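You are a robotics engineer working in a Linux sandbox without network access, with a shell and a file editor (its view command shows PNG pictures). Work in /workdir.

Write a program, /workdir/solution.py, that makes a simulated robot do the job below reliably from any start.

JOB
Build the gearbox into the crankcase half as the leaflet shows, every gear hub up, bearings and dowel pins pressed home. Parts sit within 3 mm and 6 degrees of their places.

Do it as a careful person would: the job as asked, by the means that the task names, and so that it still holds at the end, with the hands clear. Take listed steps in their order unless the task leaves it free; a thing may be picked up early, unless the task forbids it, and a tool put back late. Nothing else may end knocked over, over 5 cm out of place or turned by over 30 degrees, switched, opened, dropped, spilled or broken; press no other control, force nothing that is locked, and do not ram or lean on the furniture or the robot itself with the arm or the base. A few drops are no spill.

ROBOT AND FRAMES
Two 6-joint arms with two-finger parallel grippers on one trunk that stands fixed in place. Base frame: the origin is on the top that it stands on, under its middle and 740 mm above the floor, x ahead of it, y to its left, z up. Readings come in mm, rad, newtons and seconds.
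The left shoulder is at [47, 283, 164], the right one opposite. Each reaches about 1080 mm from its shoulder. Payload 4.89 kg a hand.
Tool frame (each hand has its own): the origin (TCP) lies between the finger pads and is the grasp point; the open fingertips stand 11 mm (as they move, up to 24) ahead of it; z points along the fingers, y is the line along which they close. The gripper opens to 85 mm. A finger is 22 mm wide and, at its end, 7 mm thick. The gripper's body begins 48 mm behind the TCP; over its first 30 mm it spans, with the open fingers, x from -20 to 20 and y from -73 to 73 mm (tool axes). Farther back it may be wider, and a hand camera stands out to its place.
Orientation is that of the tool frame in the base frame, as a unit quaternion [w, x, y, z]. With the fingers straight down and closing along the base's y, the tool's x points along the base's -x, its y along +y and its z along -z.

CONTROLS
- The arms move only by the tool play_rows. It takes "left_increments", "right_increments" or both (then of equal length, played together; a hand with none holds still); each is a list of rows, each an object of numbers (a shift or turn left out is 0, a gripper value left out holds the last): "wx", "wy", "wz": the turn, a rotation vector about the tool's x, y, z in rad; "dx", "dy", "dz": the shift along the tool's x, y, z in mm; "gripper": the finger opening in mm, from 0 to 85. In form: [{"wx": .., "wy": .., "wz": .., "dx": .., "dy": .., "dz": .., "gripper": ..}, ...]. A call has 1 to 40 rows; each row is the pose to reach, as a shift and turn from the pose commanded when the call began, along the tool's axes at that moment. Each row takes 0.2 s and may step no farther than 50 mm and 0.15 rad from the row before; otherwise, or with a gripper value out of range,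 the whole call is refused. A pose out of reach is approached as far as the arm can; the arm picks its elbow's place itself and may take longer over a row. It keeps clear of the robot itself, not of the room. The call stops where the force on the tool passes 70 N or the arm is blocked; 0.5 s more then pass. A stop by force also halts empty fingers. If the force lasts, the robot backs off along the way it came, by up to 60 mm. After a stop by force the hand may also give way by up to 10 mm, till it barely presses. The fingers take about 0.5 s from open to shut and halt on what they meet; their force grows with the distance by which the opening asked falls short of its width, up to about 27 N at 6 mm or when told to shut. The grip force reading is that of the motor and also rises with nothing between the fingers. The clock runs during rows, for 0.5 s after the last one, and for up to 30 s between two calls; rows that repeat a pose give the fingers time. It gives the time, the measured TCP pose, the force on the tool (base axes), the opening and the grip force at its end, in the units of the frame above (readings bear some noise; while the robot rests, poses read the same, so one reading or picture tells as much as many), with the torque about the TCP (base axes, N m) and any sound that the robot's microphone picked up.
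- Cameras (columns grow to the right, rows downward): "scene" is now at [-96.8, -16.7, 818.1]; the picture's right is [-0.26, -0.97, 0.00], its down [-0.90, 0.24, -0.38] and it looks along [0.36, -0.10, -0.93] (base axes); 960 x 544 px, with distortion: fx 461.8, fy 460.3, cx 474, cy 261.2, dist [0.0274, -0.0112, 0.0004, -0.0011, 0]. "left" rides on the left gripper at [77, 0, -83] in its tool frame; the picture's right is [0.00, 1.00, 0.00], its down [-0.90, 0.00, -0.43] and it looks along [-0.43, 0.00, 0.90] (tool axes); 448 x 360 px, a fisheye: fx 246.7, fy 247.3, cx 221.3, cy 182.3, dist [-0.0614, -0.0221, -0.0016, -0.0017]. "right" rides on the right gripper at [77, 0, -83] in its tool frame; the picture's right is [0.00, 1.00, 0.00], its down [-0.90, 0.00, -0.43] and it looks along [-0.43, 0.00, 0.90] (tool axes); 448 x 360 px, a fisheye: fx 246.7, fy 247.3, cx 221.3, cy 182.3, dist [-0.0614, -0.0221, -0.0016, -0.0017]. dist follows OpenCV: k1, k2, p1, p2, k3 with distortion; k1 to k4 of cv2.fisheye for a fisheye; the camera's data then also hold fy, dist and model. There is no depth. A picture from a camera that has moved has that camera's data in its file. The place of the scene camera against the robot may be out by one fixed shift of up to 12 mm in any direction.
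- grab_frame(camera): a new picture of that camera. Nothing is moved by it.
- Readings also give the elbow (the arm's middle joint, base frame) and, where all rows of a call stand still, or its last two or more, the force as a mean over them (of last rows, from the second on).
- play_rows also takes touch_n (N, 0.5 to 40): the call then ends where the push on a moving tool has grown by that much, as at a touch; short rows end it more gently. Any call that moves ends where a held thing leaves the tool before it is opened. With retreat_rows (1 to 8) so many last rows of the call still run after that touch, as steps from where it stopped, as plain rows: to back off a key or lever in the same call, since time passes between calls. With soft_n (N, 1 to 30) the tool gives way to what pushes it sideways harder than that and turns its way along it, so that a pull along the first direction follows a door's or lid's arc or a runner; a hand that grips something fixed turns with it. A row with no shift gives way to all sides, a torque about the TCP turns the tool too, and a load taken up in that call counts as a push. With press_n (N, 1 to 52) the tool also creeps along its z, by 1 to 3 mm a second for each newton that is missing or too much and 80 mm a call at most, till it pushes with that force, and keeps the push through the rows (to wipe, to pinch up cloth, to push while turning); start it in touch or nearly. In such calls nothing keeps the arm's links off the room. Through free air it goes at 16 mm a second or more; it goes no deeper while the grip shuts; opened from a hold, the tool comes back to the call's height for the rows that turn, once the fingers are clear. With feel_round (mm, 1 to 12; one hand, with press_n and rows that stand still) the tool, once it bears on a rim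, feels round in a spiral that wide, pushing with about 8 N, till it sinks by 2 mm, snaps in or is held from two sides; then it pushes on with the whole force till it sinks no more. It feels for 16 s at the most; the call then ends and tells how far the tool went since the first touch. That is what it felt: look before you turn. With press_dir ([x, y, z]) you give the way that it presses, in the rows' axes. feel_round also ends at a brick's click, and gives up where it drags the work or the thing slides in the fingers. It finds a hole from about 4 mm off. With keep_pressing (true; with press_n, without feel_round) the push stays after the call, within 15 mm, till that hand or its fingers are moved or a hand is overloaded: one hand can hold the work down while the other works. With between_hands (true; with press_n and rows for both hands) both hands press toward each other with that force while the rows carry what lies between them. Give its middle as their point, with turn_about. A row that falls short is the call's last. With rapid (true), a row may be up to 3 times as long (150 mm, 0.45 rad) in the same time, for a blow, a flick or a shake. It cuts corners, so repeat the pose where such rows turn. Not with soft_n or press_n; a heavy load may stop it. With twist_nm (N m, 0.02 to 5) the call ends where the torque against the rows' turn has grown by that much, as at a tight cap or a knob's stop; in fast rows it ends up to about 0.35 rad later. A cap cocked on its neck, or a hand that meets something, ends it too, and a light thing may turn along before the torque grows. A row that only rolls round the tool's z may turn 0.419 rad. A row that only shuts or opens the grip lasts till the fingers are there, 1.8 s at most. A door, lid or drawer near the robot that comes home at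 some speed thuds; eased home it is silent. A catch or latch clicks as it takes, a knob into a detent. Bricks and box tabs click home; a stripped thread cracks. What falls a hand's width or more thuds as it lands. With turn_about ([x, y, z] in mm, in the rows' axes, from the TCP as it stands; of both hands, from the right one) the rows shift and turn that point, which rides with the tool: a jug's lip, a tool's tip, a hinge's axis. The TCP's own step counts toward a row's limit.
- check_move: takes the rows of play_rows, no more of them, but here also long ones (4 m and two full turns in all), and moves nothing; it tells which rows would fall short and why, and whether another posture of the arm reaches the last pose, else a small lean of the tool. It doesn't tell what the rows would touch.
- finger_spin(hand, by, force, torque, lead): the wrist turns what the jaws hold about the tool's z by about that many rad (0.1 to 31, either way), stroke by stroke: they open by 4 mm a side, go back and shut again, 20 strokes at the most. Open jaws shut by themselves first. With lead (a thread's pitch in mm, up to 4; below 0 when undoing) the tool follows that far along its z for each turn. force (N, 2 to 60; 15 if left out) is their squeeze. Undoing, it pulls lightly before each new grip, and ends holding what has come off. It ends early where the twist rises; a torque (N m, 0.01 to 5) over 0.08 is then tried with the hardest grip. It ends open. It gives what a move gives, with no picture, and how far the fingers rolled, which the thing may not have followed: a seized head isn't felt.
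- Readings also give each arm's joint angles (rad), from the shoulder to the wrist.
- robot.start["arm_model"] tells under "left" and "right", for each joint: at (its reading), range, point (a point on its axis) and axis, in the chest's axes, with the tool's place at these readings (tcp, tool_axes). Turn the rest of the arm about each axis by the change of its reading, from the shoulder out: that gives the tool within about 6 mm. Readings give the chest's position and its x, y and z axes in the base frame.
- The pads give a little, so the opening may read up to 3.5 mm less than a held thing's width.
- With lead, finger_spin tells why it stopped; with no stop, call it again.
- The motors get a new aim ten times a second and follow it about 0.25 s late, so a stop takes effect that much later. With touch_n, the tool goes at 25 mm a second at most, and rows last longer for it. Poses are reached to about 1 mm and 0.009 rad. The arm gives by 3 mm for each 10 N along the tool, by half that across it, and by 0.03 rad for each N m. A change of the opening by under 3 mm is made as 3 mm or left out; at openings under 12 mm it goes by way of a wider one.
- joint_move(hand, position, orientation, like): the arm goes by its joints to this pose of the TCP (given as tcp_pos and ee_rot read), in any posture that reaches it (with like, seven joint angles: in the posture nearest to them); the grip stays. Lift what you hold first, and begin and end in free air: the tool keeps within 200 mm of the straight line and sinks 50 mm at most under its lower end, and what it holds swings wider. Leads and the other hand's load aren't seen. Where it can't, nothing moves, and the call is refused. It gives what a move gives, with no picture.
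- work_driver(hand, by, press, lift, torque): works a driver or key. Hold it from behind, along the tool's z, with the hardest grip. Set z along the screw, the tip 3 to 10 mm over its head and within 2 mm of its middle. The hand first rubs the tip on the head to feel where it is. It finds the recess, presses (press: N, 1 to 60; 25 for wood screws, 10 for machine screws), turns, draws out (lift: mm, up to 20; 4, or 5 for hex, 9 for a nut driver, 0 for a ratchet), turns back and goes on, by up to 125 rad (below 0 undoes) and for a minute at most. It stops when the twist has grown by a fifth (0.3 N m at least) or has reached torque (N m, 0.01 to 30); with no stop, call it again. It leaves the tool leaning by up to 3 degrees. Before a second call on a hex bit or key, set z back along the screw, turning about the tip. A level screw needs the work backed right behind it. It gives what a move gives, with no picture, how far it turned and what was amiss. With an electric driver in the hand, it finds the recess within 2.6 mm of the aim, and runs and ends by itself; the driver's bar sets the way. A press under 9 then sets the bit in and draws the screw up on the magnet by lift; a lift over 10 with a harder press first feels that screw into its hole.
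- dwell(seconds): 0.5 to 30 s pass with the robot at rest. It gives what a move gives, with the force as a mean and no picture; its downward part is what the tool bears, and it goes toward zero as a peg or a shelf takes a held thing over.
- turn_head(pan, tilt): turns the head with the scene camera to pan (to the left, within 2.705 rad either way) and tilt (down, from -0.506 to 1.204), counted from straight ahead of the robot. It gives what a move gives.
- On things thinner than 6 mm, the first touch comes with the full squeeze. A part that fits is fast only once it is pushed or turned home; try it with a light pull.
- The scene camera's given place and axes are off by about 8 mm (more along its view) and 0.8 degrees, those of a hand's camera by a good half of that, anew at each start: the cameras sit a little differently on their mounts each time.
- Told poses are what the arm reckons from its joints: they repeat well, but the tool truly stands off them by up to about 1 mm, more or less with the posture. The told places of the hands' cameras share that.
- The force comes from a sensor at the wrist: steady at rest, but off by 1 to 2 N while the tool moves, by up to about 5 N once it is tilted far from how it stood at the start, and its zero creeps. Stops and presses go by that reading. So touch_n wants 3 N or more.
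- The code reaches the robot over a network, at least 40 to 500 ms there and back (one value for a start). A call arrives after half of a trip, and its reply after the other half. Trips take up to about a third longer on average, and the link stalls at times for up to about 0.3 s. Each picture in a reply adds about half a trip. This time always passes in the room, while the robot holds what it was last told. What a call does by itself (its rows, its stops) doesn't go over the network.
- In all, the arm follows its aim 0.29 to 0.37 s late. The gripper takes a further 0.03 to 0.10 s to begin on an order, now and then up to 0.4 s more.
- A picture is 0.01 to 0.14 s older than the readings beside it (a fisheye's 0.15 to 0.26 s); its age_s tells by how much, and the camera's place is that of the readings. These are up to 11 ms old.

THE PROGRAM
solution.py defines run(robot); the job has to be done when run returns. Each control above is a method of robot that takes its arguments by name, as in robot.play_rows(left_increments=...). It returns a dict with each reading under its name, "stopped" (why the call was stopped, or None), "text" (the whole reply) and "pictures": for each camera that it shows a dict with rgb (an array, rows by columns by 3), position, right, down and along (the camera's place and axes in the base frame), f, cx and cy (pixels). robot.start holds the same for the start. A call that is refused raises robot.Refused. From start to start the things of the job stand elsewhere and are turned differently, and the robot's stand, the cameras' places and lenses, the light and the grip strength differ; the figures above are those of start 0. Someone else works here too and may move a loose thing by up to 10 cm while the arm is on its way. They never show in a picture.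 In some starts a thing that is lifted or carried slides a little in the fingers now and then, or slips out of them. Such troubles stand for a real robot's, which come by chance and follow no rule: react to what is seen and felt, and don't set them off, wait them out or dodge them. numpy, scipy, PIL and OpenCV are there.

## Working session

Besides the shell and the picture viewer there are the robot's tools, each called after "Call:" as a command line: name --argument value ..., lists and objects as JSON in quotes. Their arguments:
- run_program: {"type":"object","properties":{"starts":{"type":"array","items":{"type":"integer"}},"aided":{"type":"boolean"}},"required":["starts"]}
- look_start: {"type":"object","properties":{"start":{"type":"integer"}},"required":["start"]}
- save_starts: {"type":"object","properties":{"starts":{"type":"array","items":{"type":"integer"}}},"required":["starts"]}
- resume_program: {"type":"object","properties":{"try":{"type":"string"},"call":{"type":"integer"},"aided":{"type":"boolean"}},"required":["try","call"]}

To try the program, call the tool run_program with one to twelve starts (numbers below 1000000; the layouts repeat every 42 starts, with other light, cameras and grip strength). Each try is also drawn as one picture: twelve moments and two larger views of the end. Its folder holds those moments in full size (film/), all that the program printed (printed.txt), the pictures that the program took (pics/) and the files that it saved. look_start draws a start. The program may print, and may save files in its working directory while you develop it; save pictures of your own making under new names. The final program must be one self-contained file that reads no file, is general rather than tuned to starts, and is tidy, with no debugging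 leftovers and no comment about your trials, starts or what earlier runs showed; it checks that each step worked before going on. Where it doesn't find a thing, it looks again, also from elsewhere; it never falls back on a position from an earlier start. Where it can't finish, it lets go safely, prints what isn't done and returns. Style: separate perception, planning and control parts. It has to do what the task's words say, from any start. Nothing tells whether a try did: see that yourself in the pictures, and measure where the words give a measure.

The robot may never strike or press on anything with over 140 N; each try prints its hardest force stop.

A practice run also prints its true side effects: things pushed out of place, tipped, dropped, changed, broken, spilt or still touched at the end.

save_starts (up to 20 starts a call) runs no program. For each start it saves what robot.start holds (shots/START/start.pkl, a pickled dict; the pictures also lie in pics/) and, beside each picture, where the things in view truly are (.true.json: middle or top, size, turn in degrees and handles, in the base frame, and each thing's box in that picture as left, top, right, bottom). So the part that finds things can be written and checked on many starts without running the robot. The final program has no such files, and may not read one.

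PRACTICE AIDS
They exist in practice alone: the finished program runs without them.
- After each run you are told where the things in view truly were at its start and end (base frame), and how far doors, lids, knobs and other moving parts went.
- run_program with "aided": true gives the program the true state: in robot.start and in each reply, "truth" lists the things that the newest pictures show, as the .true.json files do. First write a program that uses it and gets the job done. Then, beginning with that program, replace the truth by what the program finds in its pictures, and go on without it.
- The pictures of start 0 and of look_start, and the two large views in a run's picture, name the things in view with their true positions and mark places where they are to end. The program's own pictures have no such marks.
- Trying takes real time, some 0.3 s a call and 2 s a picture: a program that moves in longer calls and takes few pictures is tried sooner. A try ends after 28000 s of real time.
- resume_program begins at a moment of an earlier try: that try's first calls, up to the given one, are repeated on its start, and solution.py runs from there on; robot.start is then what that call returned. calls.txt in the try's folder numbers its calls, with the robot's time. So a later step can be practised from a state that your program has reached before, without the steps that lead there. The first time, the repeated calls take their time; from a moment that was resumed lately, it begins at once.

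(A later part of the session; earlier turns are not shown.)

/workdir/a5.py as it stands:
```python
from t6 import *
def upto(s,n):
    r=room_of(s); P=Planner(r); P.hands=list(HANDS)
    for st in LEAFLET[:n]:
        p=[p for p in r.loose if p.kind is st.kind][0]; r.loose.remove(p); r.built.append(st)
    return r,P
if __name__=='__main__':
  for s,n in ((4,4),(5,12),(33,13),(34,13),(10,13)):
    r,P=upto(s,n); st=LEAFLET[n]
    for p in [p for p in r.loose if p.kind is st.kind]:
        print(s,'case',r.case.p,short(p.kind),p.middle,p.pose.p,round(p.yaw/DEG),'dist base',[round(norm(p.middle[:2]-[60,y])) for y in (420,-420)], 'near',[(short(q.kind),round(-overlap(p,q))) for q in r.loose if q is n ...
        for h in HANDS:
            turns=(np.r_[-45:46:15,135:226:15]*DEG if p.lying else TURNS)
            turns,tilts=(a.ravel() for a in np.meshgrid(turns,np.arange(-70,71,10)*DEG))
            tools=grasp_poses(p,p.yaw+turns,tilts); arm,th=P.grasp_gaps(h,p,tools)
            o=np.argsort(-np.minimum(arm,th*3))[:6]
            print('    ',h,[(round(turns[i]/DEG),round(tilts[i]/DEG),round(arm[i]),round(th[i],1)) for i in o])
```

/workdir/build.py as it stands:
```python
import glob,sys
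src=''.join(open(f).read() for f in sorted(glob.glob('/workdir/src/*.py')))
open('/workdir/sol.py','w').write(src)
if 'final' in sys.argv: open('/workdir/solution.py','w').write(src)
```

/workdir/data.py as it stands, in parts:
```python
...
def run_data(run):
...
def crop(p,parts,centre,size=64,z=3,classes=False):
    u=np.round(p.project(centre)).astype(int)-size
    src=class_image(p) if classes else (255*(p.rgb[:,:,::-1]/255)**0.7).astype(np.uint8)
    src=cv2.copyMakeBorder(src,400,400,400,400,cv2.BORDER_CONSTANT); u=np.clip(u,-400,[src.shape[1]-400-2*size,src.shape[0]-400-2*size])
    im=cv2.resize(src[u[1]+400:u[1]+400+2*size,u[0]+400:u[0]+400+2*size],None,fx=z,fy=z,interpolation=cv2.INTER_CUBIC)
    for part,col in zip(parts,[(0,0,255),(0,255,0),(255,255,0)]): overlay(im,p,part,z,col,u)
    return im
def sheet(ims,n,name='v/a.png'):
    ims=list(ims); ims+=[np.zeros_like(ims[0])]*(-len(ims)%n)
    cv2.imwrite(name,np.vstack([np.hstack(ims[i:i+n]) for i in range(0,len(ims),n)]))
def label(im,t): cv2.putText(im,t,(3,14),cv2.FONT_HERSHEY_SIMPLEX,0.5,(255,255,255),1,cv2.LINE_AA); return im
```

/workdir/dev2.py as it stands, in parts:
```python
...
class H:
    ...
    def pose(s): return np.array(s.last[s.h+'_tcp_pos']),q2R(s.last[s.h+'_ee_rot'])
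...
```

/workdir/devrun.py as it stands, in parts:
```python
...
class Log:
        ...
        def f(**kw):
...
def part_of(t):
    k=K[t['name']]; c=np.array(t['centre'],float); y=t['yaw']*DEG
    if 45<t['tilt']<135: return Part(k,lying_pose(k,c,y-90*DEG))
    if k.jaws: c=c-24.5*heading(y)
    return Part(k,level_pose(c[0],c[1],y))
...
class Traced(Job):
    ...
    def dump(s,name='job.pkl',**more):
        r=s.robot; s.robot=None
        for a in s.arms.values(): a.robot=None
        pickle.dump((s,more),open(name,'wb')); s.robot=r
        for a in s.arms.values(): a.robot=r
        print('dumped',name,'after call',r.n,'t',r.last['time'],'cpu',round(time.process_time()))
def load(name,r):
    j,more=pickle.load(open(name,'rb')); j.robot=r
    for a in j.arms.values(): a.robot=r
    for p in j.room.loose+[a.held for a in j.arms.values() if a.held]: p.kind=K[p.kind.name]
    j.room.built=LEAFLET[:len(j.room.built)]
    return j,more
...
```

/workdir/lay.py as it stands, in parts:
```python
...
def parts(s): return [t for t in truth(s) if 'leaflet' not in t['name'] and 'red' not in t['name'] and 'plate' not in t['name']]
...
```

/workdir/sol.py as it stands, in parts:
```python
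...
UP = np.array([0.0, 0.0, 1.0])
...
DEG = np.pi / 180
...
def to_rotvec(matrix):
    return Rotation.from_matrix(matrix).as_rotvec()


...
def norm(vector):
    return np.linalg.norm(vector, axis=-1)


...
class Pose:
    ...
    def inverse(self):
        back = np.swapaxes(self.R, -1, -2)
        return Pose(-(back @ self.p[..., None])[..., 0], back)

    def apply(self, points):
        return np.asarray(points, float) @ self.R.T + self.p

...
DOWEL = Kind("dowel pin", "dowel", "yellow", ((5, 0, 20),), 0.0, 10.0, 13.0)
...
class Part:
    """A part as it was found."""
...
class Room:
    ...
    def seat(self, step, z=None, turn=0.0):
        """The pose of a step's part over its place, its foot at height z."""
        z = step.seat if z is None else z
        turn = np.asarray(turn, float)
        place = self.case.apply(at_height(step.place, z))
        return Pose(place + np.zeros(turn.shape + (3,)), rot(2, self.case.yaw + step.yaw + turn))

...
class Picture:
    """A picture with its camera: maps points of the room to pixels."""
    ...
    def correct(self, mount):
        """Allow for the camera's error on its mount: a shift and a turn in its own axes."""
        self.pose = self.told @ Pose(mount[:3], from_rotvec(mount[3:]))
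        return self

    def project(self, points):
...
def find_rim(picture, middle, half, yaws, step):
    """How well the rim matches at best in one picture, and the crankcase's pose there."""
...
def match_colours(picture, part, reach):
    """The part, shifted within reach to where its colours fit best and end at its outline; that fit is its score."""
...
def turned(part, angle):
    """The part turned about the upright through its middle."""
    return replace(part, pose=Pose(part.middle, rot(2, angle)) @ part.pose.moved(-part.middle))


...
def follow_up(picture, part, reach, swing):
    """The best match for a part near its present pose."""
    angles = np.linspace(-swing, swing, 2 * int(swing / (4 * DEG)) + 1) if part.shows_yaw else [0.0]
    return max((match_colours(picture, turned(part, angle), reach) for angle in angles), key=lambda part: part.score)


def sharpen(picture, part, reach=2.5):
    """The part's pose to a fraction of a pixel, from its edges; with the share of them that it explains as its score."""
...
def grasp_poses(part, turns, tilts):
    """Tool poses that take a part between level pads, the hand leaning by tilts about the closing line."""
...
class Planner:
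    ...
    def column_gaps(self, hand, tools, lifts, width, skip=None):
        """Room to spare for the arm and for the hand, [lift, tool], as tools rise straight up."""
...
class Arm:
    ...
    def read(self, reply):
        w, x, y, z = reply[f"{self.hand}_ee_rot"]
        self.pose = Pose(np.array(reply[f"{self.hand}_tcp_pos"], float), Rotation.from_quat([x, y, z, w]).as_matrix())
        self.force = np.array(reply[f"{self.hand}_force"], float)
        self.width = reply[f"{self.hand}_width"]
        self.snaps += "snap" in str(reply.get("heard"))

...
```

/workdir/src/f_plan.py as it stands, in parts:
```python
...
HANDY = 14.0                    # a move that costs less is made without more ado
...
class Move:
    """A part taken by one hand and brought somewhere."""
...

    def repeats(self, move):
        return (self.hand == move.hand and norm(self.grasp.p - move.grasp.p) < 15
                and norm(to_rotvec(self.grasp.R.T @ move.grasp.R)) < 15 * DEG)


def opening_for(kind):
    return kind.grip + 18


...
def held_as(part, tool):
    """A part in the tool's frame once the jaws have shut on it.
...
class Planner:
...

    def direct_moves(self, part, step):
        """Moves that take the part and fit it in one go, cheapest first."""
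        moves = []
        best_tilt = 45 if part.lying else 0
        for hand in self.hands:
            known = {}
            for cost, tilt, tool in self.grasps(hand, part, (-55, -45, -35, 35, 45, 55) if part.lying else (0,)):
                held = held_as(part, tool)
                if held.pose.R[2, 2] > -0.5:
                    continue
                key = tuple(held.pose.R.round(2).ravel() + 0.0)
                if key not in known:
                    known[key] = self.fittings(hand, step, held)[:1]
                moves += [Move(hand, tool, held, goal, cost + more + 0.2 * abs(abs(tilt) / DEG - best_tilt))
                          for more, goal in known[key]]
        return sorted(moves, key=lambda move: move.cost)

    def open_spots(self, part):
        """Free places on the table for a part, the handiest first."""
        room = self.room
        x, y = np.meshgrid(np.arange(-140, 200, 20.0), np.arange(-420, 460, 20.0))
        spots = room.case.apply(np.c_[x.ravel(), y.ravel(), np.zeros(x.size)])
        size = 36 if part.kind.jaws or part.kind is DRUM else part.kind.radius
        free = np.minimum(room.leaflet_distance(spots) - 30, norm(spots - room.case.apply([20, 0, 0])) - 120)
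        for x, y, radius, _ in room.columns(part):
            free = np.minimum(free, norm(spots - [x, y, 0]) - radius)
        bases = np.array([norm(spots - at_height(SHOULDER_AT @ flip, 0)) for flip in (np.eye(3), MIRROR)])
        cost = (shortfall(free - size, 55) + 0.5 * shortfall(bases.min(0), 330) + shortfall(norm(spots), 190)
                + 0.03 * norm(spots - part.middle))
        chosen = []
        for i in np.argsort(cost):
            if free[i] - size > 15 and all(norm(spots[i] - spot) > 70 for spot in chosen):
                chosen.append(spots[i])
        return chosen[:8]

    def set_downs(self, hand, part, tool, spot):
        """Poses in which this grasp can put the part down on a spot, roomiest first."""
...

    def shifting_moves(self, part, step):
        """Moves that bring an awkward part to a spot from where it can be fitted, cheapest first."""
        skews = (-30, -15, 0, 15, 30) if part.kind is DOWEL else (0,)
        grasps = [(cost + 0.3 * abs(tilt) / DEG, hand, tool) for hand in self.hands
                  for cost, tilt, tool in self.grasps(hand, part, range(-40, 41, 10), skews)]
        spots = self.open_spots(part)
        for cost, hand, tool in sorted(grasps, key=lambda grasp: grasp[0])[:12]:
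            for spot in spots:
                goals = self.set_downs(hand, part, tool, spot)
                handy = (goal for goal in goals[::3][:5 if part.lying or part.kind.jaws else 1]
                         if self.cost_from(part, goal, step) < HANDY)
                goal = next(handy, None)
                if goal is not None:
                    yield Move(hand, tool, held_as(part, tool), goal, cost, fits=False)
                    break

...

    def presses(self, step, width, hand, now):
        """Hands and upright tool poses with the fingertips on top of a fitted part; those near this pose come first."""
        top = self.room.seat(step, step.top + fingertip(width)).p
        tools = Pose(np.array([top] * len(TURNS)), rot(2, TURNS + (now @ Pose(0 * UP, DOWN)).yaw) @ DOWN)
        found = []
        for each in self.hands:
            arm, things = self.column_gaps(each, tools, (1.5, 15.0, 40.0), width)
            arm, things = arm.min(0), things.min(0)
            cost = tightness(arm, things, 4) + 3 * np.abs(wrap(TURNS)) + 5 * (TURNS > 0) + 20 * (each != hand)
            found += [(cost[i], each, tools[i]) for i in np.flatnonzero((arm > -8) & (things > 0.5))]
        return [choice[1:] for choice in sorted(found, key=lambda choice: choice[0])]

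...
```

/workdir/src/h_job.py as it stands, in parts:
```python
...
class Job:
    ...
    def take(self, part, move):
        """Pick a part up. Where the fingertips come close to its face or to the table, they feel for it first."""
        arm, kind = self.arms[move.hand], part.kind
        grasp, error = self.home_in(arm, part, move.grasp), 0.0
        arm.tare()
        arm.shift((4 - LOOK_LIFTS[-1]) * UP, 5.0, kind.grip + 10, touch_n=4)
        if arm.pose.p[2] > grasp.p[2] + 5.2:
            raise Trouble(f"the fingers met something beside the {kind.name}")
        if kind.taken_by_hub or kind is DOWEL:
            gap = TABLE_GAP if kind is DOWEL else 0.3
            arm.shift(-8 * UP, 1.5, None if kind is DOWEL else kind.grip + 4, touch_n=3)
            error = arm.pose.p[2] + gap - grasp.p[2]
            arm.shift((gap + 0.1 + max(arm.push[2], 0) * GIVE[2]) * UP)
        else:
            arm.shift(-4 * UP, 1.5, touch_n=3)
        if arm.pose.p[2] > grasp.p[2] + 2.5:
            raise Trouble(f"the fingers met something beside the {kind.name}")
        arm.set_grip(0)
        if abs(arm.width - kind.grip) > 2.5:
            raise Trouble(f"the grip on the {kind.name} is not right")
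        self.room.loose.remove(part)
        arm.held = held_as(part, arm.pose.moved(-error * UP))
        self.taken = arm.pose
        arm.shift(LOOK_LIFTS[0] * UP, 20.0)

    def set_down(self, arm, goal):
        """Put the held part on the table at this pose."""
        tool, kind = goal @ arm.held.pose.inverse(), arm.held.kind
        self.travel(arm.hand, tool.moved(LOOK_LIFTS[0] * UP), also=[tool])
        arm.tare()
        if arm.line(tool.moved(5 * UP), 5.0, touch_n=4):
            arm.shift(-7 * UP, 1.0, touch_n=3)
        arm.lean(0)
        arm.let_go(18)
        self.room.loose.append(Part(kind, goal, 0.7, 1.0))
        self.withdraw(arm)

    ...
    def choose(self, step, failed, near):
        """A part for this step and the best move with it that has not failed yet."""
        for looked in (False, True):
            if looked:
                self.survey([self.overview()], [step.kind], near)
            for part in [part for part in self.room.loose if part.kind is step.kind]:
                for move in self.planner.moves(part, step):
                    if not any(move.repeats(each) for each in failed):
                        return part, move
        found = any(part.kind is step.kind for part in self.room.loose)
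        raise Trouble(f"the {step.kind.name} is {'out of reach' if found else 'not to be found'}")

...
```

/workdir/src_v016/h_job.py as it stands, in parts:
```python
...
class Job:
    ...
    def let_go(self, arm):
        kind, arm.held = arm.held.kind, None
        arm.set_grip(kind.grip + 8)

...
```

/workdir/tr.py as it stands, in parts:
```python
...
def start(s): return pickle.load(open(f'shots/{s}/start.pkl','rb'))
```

View /workdir/v/a.png

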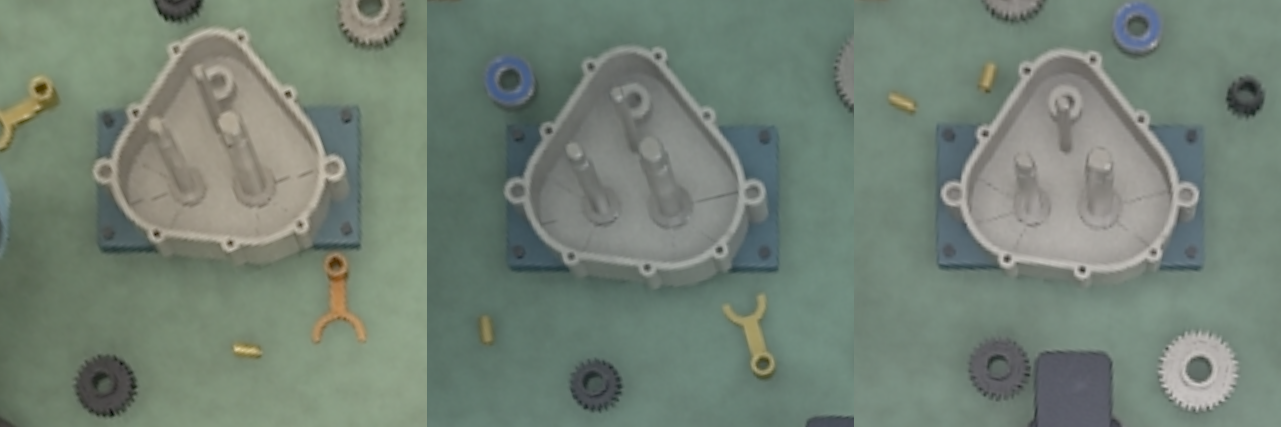

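```bash
cd /workdir && cp cases.pkl cases_old.pkl && cat > a6.py <<'EOF'
from devrun import *; from tr import *; from lay import parts
C=pickle.load(open('cases_old.pkl','rb')); N={}
for s in range(42):
    p=Picture(start(s)['pictures']['scene']); A=[];B=[]
    for t in parts(s):
        if 'gear' in t['name'] or 'bearing' in t['name']:
            q=part_of(t); f=match_colours(p,q,32)
            if f.score>0.55: A.append(q.pose.apply(10*UP)); B.append(p.project(f.pose.apply(10*UP)))
    A=np.array(A);B=np.array(B)
    fit=least_squares(lambda v:np.r_[(p.correct(v).project(A)-B).ravel(),v[:3]/25,v[3:]/0.04],np.zeros(6),loss='soft_l1',f_scale=0.5,x_scale=[1,1,1,.005,.005,.005]); p.correct(fit.x)
    sc,c=find_rim(p,C[s][0][:2],40,[0.],1.0); N[s]=(np.r_[c.p[:2],0],)
    print(s,len(A),round(sc,2),c.p[:2],c.p[:2]-C[s][0][:2],end=' | ')
pickle.dump(N,open('cases.pkl','wb'))
EOF
python a6.py; grep -h "   cal" runs/018_start*/log.txt
```

```text
0 8 0.79 [154.6 -42.2] [-5.3 12.3] | 1 6 0.4 [304.3 407.8] [-5.4  5.2] | 2 8 0.81 [254.9 157.5] [2.8 3. ] | 3 8 0.71 [304.7 207.2] [-2.3 -3.4] | 4 8 0.8 [305.  208.1] [6.3 2. ] | 5 7 0.8 [254.9 157.4] [-17.6 -26.1] | 6 7 0.8 [204.7   7.7] [-7.1 12.5] | 7 7 0.74 [305.  208.1] [-0.8 -3.8] | 8 9 0.78 [304.6 207.5] [-3.3 -3.6] | 9 9 0.75 [254.6 157.5] [2.7 5.8] | 10 6 0.77 [ 204.6 -192.2] [-12.7  -2.6] | 11 8 0.82 [204.5   7.9] [-11.1   5.2] | 12 7 0.75 [254.7 158. ] [ 10.7 -16.2] | 13 8 0.78 [304.5 207.6] [-20.5  13.6] | 14 8 0.81 [204.9   7.7] [-19.1   1.8] | 15 7 0.79 [254.9 157.6] [ 2.7 -0.8] | 16 8 0.8 [254.2 157.6] [7.9 5.2] | 17 4 0.78 [203.6   6.6] [7.2 1.8] | 18 6 0.7 [304.6 207.4] [ -4.1 -18.7] | 19 7 0.78 [204.7   7.8] [ 3.5 -8.4] | 20 8 0.78 [204.6   7.7] [-3.9 -4.5] | 21 8 0.77 [204.6 107.8] [ -7.8 -13.8] | 22 8 0.79 [254.6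 107.7] [ 0.7 -5.6] | 23 9 0.8 [304.6 207.7] [-2.7 -2. ] | 24 6 0.73 [304.8 207.7] [2.  8.4] | 25 6 0.74 [ 204.7 -192.1] [-1.9 -6.2] | 26 9 0.79 [204.3 -92.2] [-16.5  -1.7] | 27 7 0.78 [204.3 -91.7] [ 0.5 -8.9] | 28 8 0.79 [204.6   7.3] [-5.2 -4.4] | 29 9 0.8 [205.1 -92.3] [-0.3  5.2] | 30 9 0.83 [204.6   7.7] [-5.3  4.9] | 31 9 0.78 [254.7 107.9] [-8.1 11.8] | 32 8 0.77 [204.3   7.9] [-6.4 10.6] | 33 9 0.83 [204.6   7.7] [-14.9 -18.9] | 34 6 0.78 [ 204.3 -192.1] [8.4 6.5] | 35 7 0.77 [304.4 207.5] [ -0.3 -11. ] | 36 8 0.81 [204.4   8. ] [  4.6 -18.2] | 37 7 0.74 [204.5 -91.8] [-15.2   5.5] | 38 9 0.81 [204.5 -92. ] [-4.3 -9.2] | 39 7 0.83 [204.4   7.7] [10.9 16.2] | 40 8 0.78 [204.6   8.3] [-1.6 -2.4] | 41 9 0.79 [204.9 -42. ] [-7.7 11. ] |    cal left 5 [ 0.5  0.5  0.4 -0.6 -0.1  0.3] [ 204.1 -192.7    0. ]
   cal right 5 [-4.3  1.4 -1.4 -0.2  0.4  0.2] [ 204.  -192.1    0. ]
   cal left 5 [-1.3 -0.6 -3.6 -0.3  0.7 -0.1] [254.3 158.3   0. ]
   cal right 5 [ 1.2 -0.2  1.5 -0.6  0.4 -0.3] [255.2 158.7   0. ]
   cal left 5 [-0.2  5.6 -5.6 -0.3 -0.2  0. ] [254.9 156.8   0. ]
   cal right 5 [ 2.7  4.4 -1.8  0.1  0.1 -0.2] [254.  158.3   0. ]
   cal left 5 [-0.5  1.   5.  -0.6  0.4 -0.4] [204.7   7.    0. ]
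   cal right 5 [ 4.   0.5  0.5 -0.1  0.2 -0.1] [203.1   7.7   0. ]
```

```bash
cd /workdir && python - <<'EOF'
f='src/f_plan.py'; s=open(f).read()
s=s.replace('''    def repeats(self, move):
        return (self.hand == move.hand and norm(self.grasp.p - move.grasp.p) < 15
                and norm(to_rotvec(self.grasp.R.T @ move.grasp.R)) < 15 * DEG)


def opening_for(kind):
    return kind.grip + 18
''','''    def spent(self, failed):
        """Whether this very move has failed before, or two that came from the same side with the same hand."""
        alike = [move for move in failed if move.hand == self.hand and norm(move.grasp.p - self.grasp.p) < 15
                 and move.grasp.R[:, 2] @ self.grasp.R[:, 2] > np.cos(8 * DEG)]
        return len(alike) > 1 or any(move.grasp.R[:, 0] @ self.grasp.R[:, 0] > np.cos(15 * DEG) for move in alike)


def opening_for(kind):
    return kind.grip + 10
''')
old=s[s.index("    def direct_moves(self, part, step):"):s.index("    def open_spots(self, part):")]
new='''    def direct_moves(self, part, step, fittings):
        """Moves that take the part and fit it in one go, cheapest first. Fittings are worked out once for each hold."""
        moves = []
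        best_tilt = 45 if part.lying else 0
        for hand in self.hands:
            for cost, tilt, tool in self.grasps(hand, part, (-55, -45, -35, 35, 45, 55) if part.lying else (0,)):
                held = held_as(part, tool)
                if held.pose.R[2, 2] > -0.5:
                    continue
                hold = (hand, *held.pose.R.round(2).ravel() + 0.0)
                if hold not in fittings:
                    fittings[hold] = self.fittings(hand, step, held)[:1]
                moves += [Move(hand, tool, held, goal, cost + more + 0.2 * abs(abs(tilt) / DEG - best_tilt))
                          for more, goal in fittings[hold]]
        return sorted(moves, key=lambda move: move.cost)

'''
s=s.replace(old,new)
old=s[s.index("    def shifting_moves(self, part, step):"):s.index("    def presses(self")]
new='''    def shifting_moves(self, part, step, fittings):
        """Moves that bring an awkward part to a spot from where it is handy to fit, cheapest first."""
        skews = (-30, -15, 0, 15, 30) if part.kind is DOWEL else (0,)
        grasps = sorted(((cost + 0.3 * abs(tilt) / DEG, hand, tool) for hand in self.hands
                         for cost, tilt, tool in self.grasps(hand, part, range(-60, 61, 10), skews)),
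                        key=lambda grasp: grasp[0])
        spots, verdicts, offered = self.open_spots(part), {}, []

        def handy(number, goal):
            turn = round(Part(part.kind, goal).yaw / (20 * DEG)) if part.lying or part.kind.jaws else 0
            if (number, turn) not in verdicts:
                pose, part.pose = part.pose, goal
                moves = self.direct_moves(part, step, fittings)
                part.pose = pose
                least = min((cost for found in fittings.values() for cost, _ in found), default=0)
                verdicts[number, turn] = bool(moves) and moves[0].cost < least + HANDY / 2
            return verdicts[number, turn]

        for cost, hand, tool in grasps:
            move = Move(hand, tool, held_as(part, tool), None, cost, fits=False)
            if len(offered) < 24 and not move.spent(offered):
                offered.append(move)
                move.goal = next((goal for number, spot in enumerate(spots)
                                  for goal in self.set_downs(hand, part, tool, spot) if handy(number, goal)), None)
                if move.goal is not None:
                    yield move

    def moves(self, part, step):
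        """All moves worth trying for a step, the best first."""
        fittings = {}
        direct = self.direct_moves(part, step, fittings)
        least = min((cost for found in fittings.values() for cost, _ in found), default=0)
        yield from [move for move in direct if move.cost < least + HANDY]
        yield from self.shifting_moves(part, step, fittings)
        yield from [move for move in direct if move.cost >= least + HANDY]

'''
s=s.replace(old,new)
open(f,'w').write(s)
f='src/h_job.py'; s=open(f).read()
s=s.replace("if not any(move.repeats(each) for each in failed):","if not move.spent(failed):")
s=s.replace("5.0, kind.grip + 10, touch_n=4)","5.0, touch_n=4)").replace("arm.let_go(18)","arm.let_go(10)")
open(f,'w').write(s)
EOF
python build.py; (python t6.py $(seq 0 2 41) > o1.txt 2>&1 &) ; timeout 500 python t6.py $(seq 1 2 41) > o2.txt 2>&1; sleep 30; sort -n o1.txt o2.txt
```

```text
0 [155. -42.] lr l7 l6 l0 l0 l0 l0 [smsi l3] l0 l0 l0 r0 r0 l0 l4 l4 10
1 [304. 408.] lr l7 l4 [smbl r2] l0 l0 l0 l0 l0 l0 l0 [shdr l3] l0 l0 l3 r8 7
2 [255. 158.] lr l7 l4 [smbl l3] l0 l0 l0 l0 l0 r2 l0 [shdr l6] l0 l0 l3+1 r5 11
3 [305. 207.] lr l7 l4 l0 l0 l0 l0 l0 l4 r0 l0 l0 [smba r4] l0 [dopi r17] l3 10
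4 [305. 208.] lr l7 l4 l0 l0 [wish l19] r0 l0 l0 [XLbl l3] l0 [shdr l3] l0 l0 l3 l5 12
5 [255. 157.] lr l7 l4 r0 l0 l0 [labl l3] l0 l0 r0 l0 l0 l0 l0 l23 r3 10
6 [205.   8.] lr r7 r4 [smbl r6] r0 r0 r0 [smsi r9] l0 r0 r0 r0 r0 r0 l3 r4 10
7 [305. 208.] lr l7 l4 [smbl r6] l0 l0 r0 l0 l0 l0 l0 l0 r0 l0 l3 l3 9
8 [305. 207.] lr l7 l4 l0 l0 l0 l0 l0 r0 r0 l0 l0 l0 l0 l3 l3 8
9 [255. 157.] lr l7 l4 r0 l0 l0 r0 l0 l0 l0 r0 [shdr l6] l0 l0 l4+1 l3 9
10 [ 205. -192.] lr r7 [XLsi r6] r4 [lasi r9] r0 r0 [smsi r3] r0 r0 r0 r0 r0 r0 r7 [NONE dopi] 19
11 [205.   8.] lr r7 r4 [smbl r3] r0 l3 r0 [smsi r3] l0 r1 r0 l8 r0 r0 r3 r5 11
12 [255. 158.] lr l7 r4 r0 l0 l0 r0 l0 l5 l0 l0 l0 r0 l0 l3+1 l3 8
13 [304. 208.] lr l7 l4 [smbl l6] l0 l0 r0 l0 l0 r0 l0 l0 l0 l0 l5 l8 11
14 [205.   8.] lr r7 [XLsi r3] r0 [lasi r3] l0 r1 [smsi r6] l5 r0 r0 l0 r0 r0 l3 r5 11
15 [255. 158.] lr l7 l4 r0 l0 l0 [labl l7] l0 l0 l0 [XSsi l3] l0(~) r0 l0 [dopi r27] l3 14
16 [254. 158.] lr l7 l4 r0 l0 l0 l0 l0 l0 l0 l0 l0 r0 l0 l9 l3 8
17 [204.   7.] lr r7 r4 r0 [lasi r3] l0 l1 [smsi r6] r2 r2 r0 l0 r0 r0 r3 r5 10
18 [305. 207.] lr l7 l4 l0 l0 l0 l0 l0 l0 l0 l0 l0 l0 l0 l3 [dopi r0] 10
19 [205.   8.] lr r7 r4 l0 r0 l0 r0 [smsi r10] l0 r0 r0 r0 r0 r0 r3 r5 10
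20 [205.   8.] lr r7 r4 r0 r0 r0 r0 [smsi r3] l5 r0 r0 r0 r0 [laba r3] r3 r5 11
21 [205. 108.] lr l7 l4 r0 l0 l0 r0 l0 l0 l0 l0 l0 r0 [laba l14] r5 l3 13
22 [255. 108.] lr [XSbl r6] l4 l0 l0 l0 r0 l0 l0 l0 l0 r0 l0 l0 l3 r3 11
23 [305. 208.] lr r7 l4 l0 l0 l0 l0 l0 l0 l0 l0 l1 l0 l0 l4 r3 10
24 [305. 208.] lr l7 l4 l0 l0 l0 l0 l0 r0 l0 l0 r0 [smba r6] l0 l4 l3 9
25 [ 205. -192.] lr r7 r4 r2 [lasi r6] r0 r0 [smsi r6] r0 r0 r0 r3 r0 r0 r3 [NONE dopi] 21
26 [204. -92.] lr r10 r4 r1 [lasi r3] r0 r0 [smsi r6] r0 r0 r0 r0 r0 r0 r3 r17 7
27 [204. -92.] lr r7 r4 r0 [lasi r3] r0 r0 [smsi r3] r0 [XLbl r6] [XSsi r6] r0 r0 r0 [dopi r0] r5 9
28 [205.   7.] lr r7 [XLsi r3] r0 r0 r0 r0 [smsi r6] l0 l0 r0 r1 r0 r0 l5 r5 10
29 [205. -92.] lr r7 r4 [smbl r3] r0 [wish r6] r0 r0 r0 r0 r0 r0 [smba r11] r0 l3 r6 9
30 [205.   8.] lr l7 r4 r0 r0 l5 r0 [smsi r12] l0 r0 [XSsi r6] l0 r0 r0 l3 r3 10
31 [255. 108.] lr l7 l4 l0 l0 l0 l0 l0 l0 l0 l0 r0 r0 l0 l3 l5 11
32 [204.   8.] lr r7 r4 r0 r0 r10 r0 r0 [nash r3] r0 r0 l0 [smba r6] r7 l4 r3 10
33 [205.   8.] lr r7 [XLsi r3] r0 [lasi r9] r0 r0 r0 l0 r0 r0 r0 r0 r0 r6 r3 10
34 [ 204. -192.] lr r7 r4 r0 [lasi r6] r0 r0 [smsi r3] r4 r0 [XSsi r3] r0 r0 r0 l3 [NONE dopi] 22
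35 [304. 208.] lr l7 l4 r0 l0 l0 [labl r7] l0 l0 l0 l0 l0 l0 l0 l3 l3 10
36 [204.   8.] lr r12 r4 r0 r0 l0 r0 [smsi r6] l0 r0 r0 r0 r0 r0 r5 r6 11
37 [205. -92.] lr r7 r4 r0 [lasi r6] r0 r0 [smsi r3] r0 r0 [XSsi r3] r0 r0 r0 r3 r6 9
38 [204. -92.] lr r7 r4 r0 [lasi r7] [wish r6] r0 [smsi r12] r0 r0 r0 r0 [smba r6] [laba r5] l3 r6 11
39 [204.   8.] lr [XSbl r12] r4 [smbl r5] r0 r0 r0 [smsi r9] l0 r0 r0 l0 r0 r0 l3 r6 12
40 [205.   8.] lr r7 r4 r0 r0 l0 r0 [smsi r6] r0 l0 r0 r0 r0 r0 l3 r10 12
41 [205. -42.] lr [XSbl r3] r4 r0 r0 r0 r0 r0 r0 r0 [XSsi r3] r0 r0 r0 r5 r3 10
```

```bash
cd /workdir && cat > a7.py <<'EOF'
from a5 import *
for s in (10,25,26):
    r,P=upto(s,14); st=LEAFLET[14]; p=[p for p in r.loose if p.kind is DOWEL][0]
    print(s,p.middle,p.yaw/DEG)
    for h in HANDS:
        for tilt in (-55,-45,-35,-25,25,35,45,55):
            tool=grasp_poses(p,np.array([p.yaw]),np.array([tilt*DEG]))[0]; held=held_as(p,tool)
            seats=r.seat(st,turn=TURNS); tools=seats@held.pose.inverse(); lifts=np.r_[0,2,3.5,8.5,22,80]
            arm,th=P.column_gaps(h,tools,lifts,18)
            o=np.argsort(-np.minimum(arm.min(0),th[2:].min(0)*4))[:3]
            print('  ',h,tilt,'tool tilt',round(np.arccos(-tools.R[0,2,2])/DEG),[(round(np.arctan2(-tools.R[i,1,2],-tools.R[i,0,2])/DEG),round(arm[:,i].min()),th[:4,i].round(1).tolist()) for i in o],[round(c) for c,_ in P.fittings(h,st,held)[:2]])
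EOF
python a7.py
```

```text
10 [  41. -208.    5.] 5.000000000000007
   left -55 tool tilt 35 [(0, -17, [-99.0, -99.0, -99.0, -99.0]), (10, -15, [-99.0, -99.0, -99.0, -99.0]), (20, -14, [-99.0, -99.0, -99.0, -99.0])] []
   left -45 tool tilt 45 [(20, -9, [-3.4, -3.1, -2.5, -2.0]), (30, -8, [-11.5, -11.5, -11.5, -10.5]), (40, -8, [-19.0, -17.0, -15.5, -15.0])] []
   left -35 tool tilt 55 [(20, -6, [-2.9, -2.2, -2.1, -1.1]), (10, -8, [-4.4, -3.6, -2.7, 1.3]), (30, -4, [-10.9, -10.2, -8.8, -8.2])] []
   left -25 tool tilt 65 [(20, -7, [-10.4, -10.4, -10.4, -8.0]), (30, -1, [-14.7, -13.5, -12.0, -11.0]), (70, -5, [-24.0, -22.7, -21.7, -19.0])] []
   left 25 tool tilt 65 [(20, -7, [-10.4, -10.4, -10.4, -8.0]), (30, -1, [-14.7, -13.5, -12.0, -11.0]), (70, -5, [-24.0, -22.7, -21.7, -19.0])] []
   left 35 tool tilt 55 [(20, -6, [-2.9, -2.2, -2.1, -1.1]), (10, -8, [-4.4, -3.6, -2.7, 1.3]), (30, -4, [-10.9, -10.2, -8.8, -8.2])] []
   left 45 tool tilt 45 [(20, -9, [-3.4, -3.1, -2.5, -2.0]), (30, -8, [-11.5, -11.5, -11.5, -10.5]), (40, -8, [-19.0, -17.0, -15.5, -15.0])] []
   left 55 tool tilt 35 [(-180, -40, [-99.0, -99.0, -99.0, -99.0]), (-170, -40, [-99.0, -99.0, -99.0, -99.0]), (-160, -40, [-99.0, -99.0, -99.0, -99.0])] []
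   right -55 tool tilt 35 [(-30, 9, [-1.6, 0.4, 1.2, 4.5]), (10, 64, [-0.3, -0.2, -0.2, 3.4]), (-20, 25, [-3.0, -2.5, -1.0, 4.0])] [6]
   right -45 tool tilt 45 [(10, 72, [-0.2, -0.2, 0.4, 2.5]), (-30, 12, [-2.7, -0.7, 0.0, 2.4]), (-10, 53, [-2.7, -2.0, -2.0, 2.2])] []
   right -35 tool tilt 55 [(0, 28, [-1.3, -1.3, -1.3, 1.4]), (-20, 34, [-3.0, -2.0, -2.0, 1.4]), (20, 41, [-2.9, -2.2, -2.1, -1.1])] []
   right -25 tool tilt 65 [(0, -8, [-3.1, -1.2, -1.2, 0.8]), (-30, 11, [-2.3, -2.3, -2.3, 0.8]), (-20, 4, [-3.2, -3.0, -3.0, 0.8])] []
   right 25 tool tilt 65 [(140, 3, [-19.1, -17.1, -16.4, -16.4]), (70, 3, [-24.0, -22.7, -21.7, -19.0]), (110, 3, [-23.7, -23.7, -23.7, -23.7])] []
   right 35 tool tilt 55 [(70, 29, [-19.5, -18.3, -17.6, -17.6]), (110, 29, [-19.5, -18.3, -17.6, -17.6]), (80, 29, [-21.1, -19.2, -17.8, -13.5])] []
   right 45 tool tilt 45 [(70, 54, [-15.4, -15.4, -15.4, -14.2]), (110, 38, [-15.4, -15.4, -15.4, -14.2]), (40, 54, [-19.0, -17.0, -15.5, -15.0])] []
   right 55 tool tilt 35 [(-40, -10, [1.2, 1.6, 2.6, 6.9]), (100, 53, [-11.4, -9.4, -7.9, -4.1]), (80, 63, [-11.4, -9.4, -7.9, -4.1])] []
25 [295. -22.   5.] -105.0
   left -55 tool tilt 35 [(0, -17, [-99.0, -99.0, -99.0, -99.0]), (10, -15, [-99.0, -99.0, -99.0, -99.0]), (20, -14, [-99.0, -99.0, -99.0, -99.0])] []
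   left -45 tool tilt 45 [(20, -10, [-3.4, -3.1, -2.5, -2.0]), (30, -8, [-11.5, -11.5, -11.5, -10.5]), (40, -8, [-19.0, -17.0, -15.5, -15.0])] []
   left -35 tool tilt 55 [(20, -6, [-2.9, -2.2, -2.1, -1.1]), (10, -8, [-4.4, -3.6, -2.7, 1.3]), (30, -4, [-10.9, -10.2, -8.8, -8.2])] []
   left -25 tool tilt 65 [(30, -5, [-14.7, -13.5, -12.0, -11.0]), (70, -5, [-24.0, -22.7, -21.7, -19.0]), (40, 0, [-26.1, -24.5, -23.2, -18.8])] []
   left 25 tool tilt 65 [(30, -5, [-14.7, -13.5, -12.0, -11.0]), (70, -5, [-24.0, -22.7, -21.7, -19.0]), (40, 0, [-26.1, -24.5, -23.2, -18.8])] []
   left 35 tool tilt 55 [(20, -6, [-2.9, -2.2, -2.1, -1.1]), (10, -8, [-4.4, -3.6, -2.7, 1.3]), (30, -4, [-10.9, -10.2, -8.8, -8.2])] []
   left 45 tool tilt 45 [(20, -10, [-3.4, -3.1, -2.5, -2.0]), (30, -8, [-11.5, -11.5, -11.5, -10.5]), (40, -8, [-19.0, -17.0, -15.5, -15.0])] []
   left 55 tool tilt 35 [(-180, -40, [-99.0, -99.0, -99.0, -99.0]), (-170, -40, [-99.0, -99.0, -99.0, -99.0]), (-160, -40, [-99.0, -99.0, -99.0, -99.0])] []
   right -55 tool tilt 35 [(-30, 10, [-1.6, 0.4, 1.2, 4.5]), (10, 64, [-0.3, -0.2, -0.2, 3.4]), (-20, 25, [-3.0, -2.5, -1.0, 4.0])] [6]
   right -45 tool tilt 45 [(10, 60, [-0.2, -0.2, 0.4, 2.5]), (-30, 12, [-2.7, -0.7, 0.0, 2.4]), (-10, 54, [-2.7, -2.0, -2.0, 2.2])] []
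   right -35 tool tilt 55 [(0, 17, [-1.3, -1.3, -1.3, 1.4]), (-20, 29, [-3.0, -2.0, -2.0, 1.4]), (20, 29, [-2.9, -2.2, -2.1, -1.1])] []
   right -25 tool tilt 65 [(-30, 10, [-2.3, -2.3, -2.3, 0.8]), (-20, -6, [-3.2, -3.0, -3.0, 0.8]), (20, -6, [-10.4, -10.4, -10.4, -8.0])] []
   right 25 tool tilt 65 [(140, 3, [-19.1, -17.1, -16.4, -16.4]), (70, 3, [-24.0, -22.7, -21.7, -19.0]), (110, 3, [-23.7, -23.7, -23.7, -23.7])] []
   right 35 tool tilt 55 [(70, 29, [-19.5, -18.3, -17.6, -17.6]), (110, 29, [-19.5, -18.3, -17.6, -17.6]), (80, 29, [-21.1, -19.2, -17.8, -13.5])] []
   right 45 tool tilt 45 [(110, 38, [-15.4, -15.4, -15.4, -14.2]), (70, 54, [-15.4, -15.4, -15.4, -14.2]), (40, 54, [-19.0, -17.0, -15.5, -15.0])] []
   right 55 tool tilt 35 [(-40, -9, [1.2, 1.6, 2.6, 6.9]), (100, 53, [-11.4, -9.4, -7.9, -4.1]), (80, 63, [-11.4, -9.4, -7.9, -4.1])] []
26 [363. 208.   5.] -140.0
   left -55 tool tilt 35 [(10, -6, [-0.3, -0.2, -0.2, 3.4]), (0, -9, [-2.3, -2.3, -1.0, 4.0]), (20, -4, [-6.1, -6.1, -6.0, -3.4])] []
   left -45 tool tilt 45 [(10, -2, [-0.2, -0.2, 0.4, 2.5]), (-10, -8, [-2.7, -2.0, -2.0, 2.2]), (0, -5, [-2.2, -2.2, -2.2, 2.2])] []
   left -35 tool tilt 55 [(0, -1, [-1.3, -1.3, -1.3, 1.4]), (20, 6, [-2.9, -2.2, -2.1, -1.1]), (-20, -10, [-3.0, -2.0, -2.0, 1.4])] []
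   left -25 tool tilt 65 [(0, -6, [-3.1, -1.2, -1.2, 0.8]), (-20, -8, [-3.2, -3.0, -3.0, 0.8]), (-10, -10, [-99.0, -3.3, -3.3, 0.8])] []
   left 25 tool tilt 65 [(0, -6, [-3.1, -1.2, -1.2, 0.8]), (-20, -8, [-3.2, -3.0, -3.0, 0.8]), (-10, -10, [-99.0, -3.3, -3.3, 0.8])] []
   left 35 tool tilt 55 [(0, -1, [-1.3, -1.3, -1.3, 1.4]), (20, 6, [-2.9, -2.2, -2.1, -1.1]), (-20, -10, [-3.0, -2.0, -2.0, 1.4])] []
   left 45 tool tilt 45 [(10, -2, [-0.2, -0.2, 0.4, 2.5]), (-10, -8, [-2.7, -2.0, -2.0, 2.2]), (0, -5, [-2.2, -2.2, -2.2, 2.2])] []
   left 55 tool tilt 35 [(10, -6, [-0.3, -0.2, -0.2, 3.4]), (0, -9, [-2.3, -2.3, -1.0, 4.0]), (20, -4, [-6.1, -6.1, -6.0, -3.4])] []
   right -55 tool tilt 35 [(-50, 17, [2.0, 3.7, 4.4, 8.1]), (-40, 37, [1.2, 1.6, 2.6, 6.9]), (-30, 57, [-1.6, 0.4, 1.2, 4.5])] [2, 3]
   right -45 tool tilt 45 [(-50, 5, [1.1, 2.5, 2.9, 5.8]), (-40, 27, [0.0, 0.0, 1.0, 4.9]), (10, 83, [-0.2, -0.2, 0.4, 2.5])] [6]
   right -35 tool tilt 55 [(-40, 20, [-2.0, -1.1, 0.4, 2.2]), (-50, -3, [1.0, 1.3, 1.7, 3.7]), (0, 44, [-1.3, -1.3, -1.3, 1.4])] [14]
   right -25 tool tilt 65 [(170, 6, [-0.5, -0.5, 0.4, 1.3]), (0, 8, [-3.1, -1.2, -1.2, 0.8]), (160, -5, [-1.3, -1.3, -1.3, -1.3])] []
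   right 25 tool tilt 65 [(170, 3, [-0.5, -0.5, 0.4, 1.3]), (160, 3, [-1.3, -1.3, -1.3, -1.3]), (-50, -7, [0.0, 0.0, 0.7, 1.7])] []
   right 35 tool tilt 55 [(-40, 20, [-2.0, -1.1, 0.4, 2.2]), (-50, -3, [1.0, 1.3, 1.7, 3.7]), (-20, 29, [-3.0, -2.0, -2.0, 1.4])] [14]
   right 45 tool tilt 45 [(-50, 5, [1.1, 2.5, 2.9, 5.8]), (-40, 27, [0.0, 0.0, 1.0, 4.9]), (-30, 49, [-2.7, -0.7, 0.0, 2.4])] [6]
   right 55 tool tilt 35 [(-50, 17, [2.0, 3.7, 4.4, 8.1]), (-40, 37, [1.2, 1.6, 2.6, 6.9]), (-30, 57, [-1.6, 0.4, 1.2, 4.5])] [2, 3]
```

```bash
cd /workdir && grep -n "shift drum" runs/018_start15/log.txt | head -20; sed -n '440,492p' runs/018_start15/log.txt | cut -c1-170
```

```text
430:shift drum: left fit cost 0.0 at [435.3 402.6  16. ] drop 0.0 tilt 45 cpu 1 t 656.4
436:the shift drum lies otherwise than thought; trying again
438:shift drum: left fit cost 3.6 at [436.8 389.5  16. ] drop 0.0 tilt 45 cpu 2 t 665.9
443:the shift drum lies otherwise than thought; trying again
444:shift drum: left fit cost 0.0 at [436.4 388.7  16. ] drop 0.0 tilt 45 cpu 1 t 674.8
451:the shift drum lies otherwise than thought; trying again
453:shift drum: left fit cost 3.1 at [436.6 389.5  16. ] drop 0.0 tilt 45 cpu 2 t 689.1
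458:the shift drum lies otherwise than thought; trying again
459:shift drum: left fit cost 0.0 at [437.  388.2  16. ] drop 0.0 tilt 45 cpu 1 t 698.6
493:the shift drum is not in its place; trying again
503:shift drum: left fit cost 2.2 at [ -99.7 -134.7   16. ] drop 0.0 tilt 45 cpu 6 t 765.1
509:the shift drum is not where it was; trying again
510:shift drum: right fit cost 9.6 at [-141.4  258.9   16. ] drop 0.0 tilt 35 cpu 1 t 779.8
516:the shift drum is not where it was; trying again
517:shift drum: right SHIFT cost 0.0 at [-103.9  316.    16. ] drop 0.0 tilt 0 cpu 3 t 801.9
521:the shift drum lies otherwise than thought; trying again
522:shift drum: right fit cost 0.1 at [-97.5 336.3  16. ] drop 0.0 tilt 45 cpu 2 t 810.1
527:the shift drum is not where it was; trying again
536:shift drum: left fit cost 3.0 at [-100.6 -175.7   16. ] drop 0.0 tilt 35 cpu 4 t 832.4
543:the shift drum lies otherwise than thought; trying again
      [363] l n4 [437.1, 371.4, 100.7] F [0.7, 0.2, -1.8] w 49.9 t 674.8  
      [364] pic left #56
   stock 6 shdrL:0.54/0.8/2 dopiL:0.90/1.2/4 dopiL:0.77/0.7/1 laba:0.76/1.0/1 wobl:0.63/0.8 smba:0.63/1.1/2
the shift drum lies otherwise than thought; trying again
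shift drum: left fit cost 0.0 at [436.4 388.7  16. ] drop 0.0 tilt 45 cpu 1 t 674.8
      [365] l n24 [414.0, 393.0, 110.3] F [-0.7, 0.0, 0.6] w 49.9 t 682.8  
      [366] l n4 [435.9, 407.0, 101.0] F [-0.6, 0.1, 0.8] w 49.9 t 684.3  
      [367] pic left #57
      [368] l n5 [437.1, 407.5, 57.5] F [0.2, 0.4, 0.2] w 49.9 t 686.9  
      [369] pic left #58
   stock 6 shdr?L:0.44/0.7/2 dopiL:0.90/1.2/4 dopiL:0.77/0.7/1 laba:0.76/1.0/1 smba:0.63/1.1/2 wobl:0.59/0.8
the shift drum lies otherwise than thought; trying again
      [370] l n4 [436.6, 407.1, 97.3] F [-0.3, -0.4, -0.1] w 49.9 t 689.1  
shift drum: left fit cost 3.1 at [436.6 389.5  16. ] drop 0.0 tilt 45 cpu 2 t 689.1
      [371] l n24 [418.2, 387.9, 109.0] F [0.3, 0.4, -1.7] w 49.9 t 697.2  
      [372] l n4 [437.8, 371.3, 101.1] F [0.6, 0.3, -1.7] w 49.9 t 698.6  
      [373] pic left #59
   stock 6 shdrL:0.55/0.8/1 dopiL:0.90/1.2/4 dopiL:0.77/0.7/1 laba:0.76/1.0/1 smba:0.63/1.1/2 wobl:0.59/0.8
the shift drum lies otherwise than thought; trying again
shift drum: left fit cost 0.0 at [437.  388.2  16. ] drop 0.0 tilt 45 cpu 1 t 698.6
      [374] l n24 [414.7, 393.1, 110.1] F [-0.6, 0.0, 0.8] w 49.9 t 706.5  
      [375] l n4 [436.4, 406.8, 100.3] F [-0.6, -0.3, 0.5] w 49.9 t 708.0  
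      [376] pic left #60
      [377] l n5 [436.5, 407.0, 57.9] F [-0.4, -0.2, 0.6] w 49.9 t 710.6  
      [378] pic left #61
      [379] l n1 [436.5, 407.1, 56.8] F [-0.3, -0.3, 0.7] w 49.9 t 712.1  
      [380] l n1 [437.5, 407.3, 58.0] F [-0.7, -0.3, 0.7] w 49.9 t 713.0  
   found 0.52 [ 0.9 -1.1 -0. ] 0.2 grasp z 25.6 n 6
      [381] l n6t4 [437.0, 406.9, 30.5] F [-1.4, -0.2, 0.4] w 42.1 t 714.9  
      [382] l n3t3 [437.1, 407.0, 26.4] F [-0.3, 0.1, 0.4] w 42.1 t 716.1  
      [383] l n2 [437.0, 407.1, 26.4] F [-0.3, 0.1, 1.0] w 31.6 t 717.4  
      [384] l n6 [437.0, 406.9, 100.9] F [-0.5, -0.3, -2.4] w 31.6 t 719.2  
      [385] l n29 [390.8, 235.0, 148.0] F [-0.8, -0.9, -1.7] w 31.6 t 725.8  
      [386] l n15 [340.8, 161.6, 173.8] F [-0.7, -1.1, -2.5] w 31.6 t 729.5  
      [387] l n16t6 [340.8, 161.9, 96.1] F [-0.5, -1.7, -1.9] w 31.6 t 733.3  
      [388] pic left #62
      [389] l n1 [339.2, 162.5, 95.9] F [-0.9, -1.8, -1.9] w 31.6 t 734.3  
      [390] l n1 [339.3, 161.3, 96.2] F [-0.5, -1.4, -2.4] w 31.6 t 735.2  
   inhand [-0.1 -0.3 -1. ] 0 0.0
      [391] l n8t10 [339.8, 161.7, 81.4] F [0.0, -1.5, -1.3] w 31.6 t 737.5  
      [392] l n4t8 [339.8, 161.9, 76.8] F [-1.4, -1.6, 3.7] w 31.6 t 738.9  
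      [393] l n2 [339.9, 161.9, 76.8] F [-3.1, -1.8, 12.0] w 31.6 t 740.0  
      [394] l n3 [339.8, 161.9, 77.1] F [-0.6, -1.7, -2.0] w 31.6 t 741.3  
      [395] l n2 [339.8, 161.9, 77.2] F [-1.2, -1.8, 0.4] w 40.2 t 742.5  
   lowered in 5 calls
      [396] l n4 [338.9, 161.5, 98.2] F [-0.7, -1.3, 0.1] w 40.2 t 744.2  
      [397] l n10 [328.6, 157.4, 111.6] F [-12.8, -0.4, 22.9] w 31.6 t 747.0  
      [398] pic left #63
      [399] l n1 [328.7, 157.6, 111.6] F [-13.7, -2.5, 23.3] w 31.6 t 748.0  
      [400] l n1 [330.5, 159.0, 112.2] F [-11.9, -3.7, 22.8] w 31.6 t 748.9  
      [401] l n4t4 [332.1, 160.6, 118.7] F [0.5, 0.6, -3.4] w 31.6 t 750.4  
      [402] l n6t4 [331.9, 160.9, 113.2] F [0.2, 0.2, -2.6] w 31.6 t 752.3 TOUCH 
   proud -3.4 [ 12.1   3.9 -25.4]
```

```bash
cd /workdir && cat > a8.py <<'EOF'
from data import *
shots,M,pic=run_data('018_start15'); ims=[]
for i in (54,55,56,57,58,59,60,61):
    p=pic(shots[i]); t=[q for q in p.truth if q.kind is DRUM][0]
    a=follow_up(p,t,5,4*DEG); b=follow_up(p,turned(t,np.pi),12,4*DEG)
    print(i,t.middle,round(t.yaw/DEG),round(a.score,2),round(b.score,2),round(sharpen(p,a).score,2),round(sharpen(p,b).score,2))
    ims+=[label(crop(p,[a],t.middle,60,2),str(i)),crop(p,[b],t.middle,60,2,True)]
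sheet(ims,6)
EOF
python a8.py
```

```text
54 [438. 388.  16.] 91 0.49 0.41 0.25 0.07
55 [438. 388.  16.] 91 0.53 0.45 0.25 0.05
56 [438. 388.  16.] 91 0.54 0.37 0.24 0.16
57 [438. 388.  16.] 91 0.5 0.33 0.25 0.18
58 [438. 388.  16.] 91 0.52 0.44 0.24 0.05
59 [438. 388.  16.] 91 0.55 0.37 0.22 0.15
60 [438. 388.  16.] 91 0.53 0.35 0.26 0.2
61 [438. 388.  16.] 91 0.53 0.43 0.23 0.06
```

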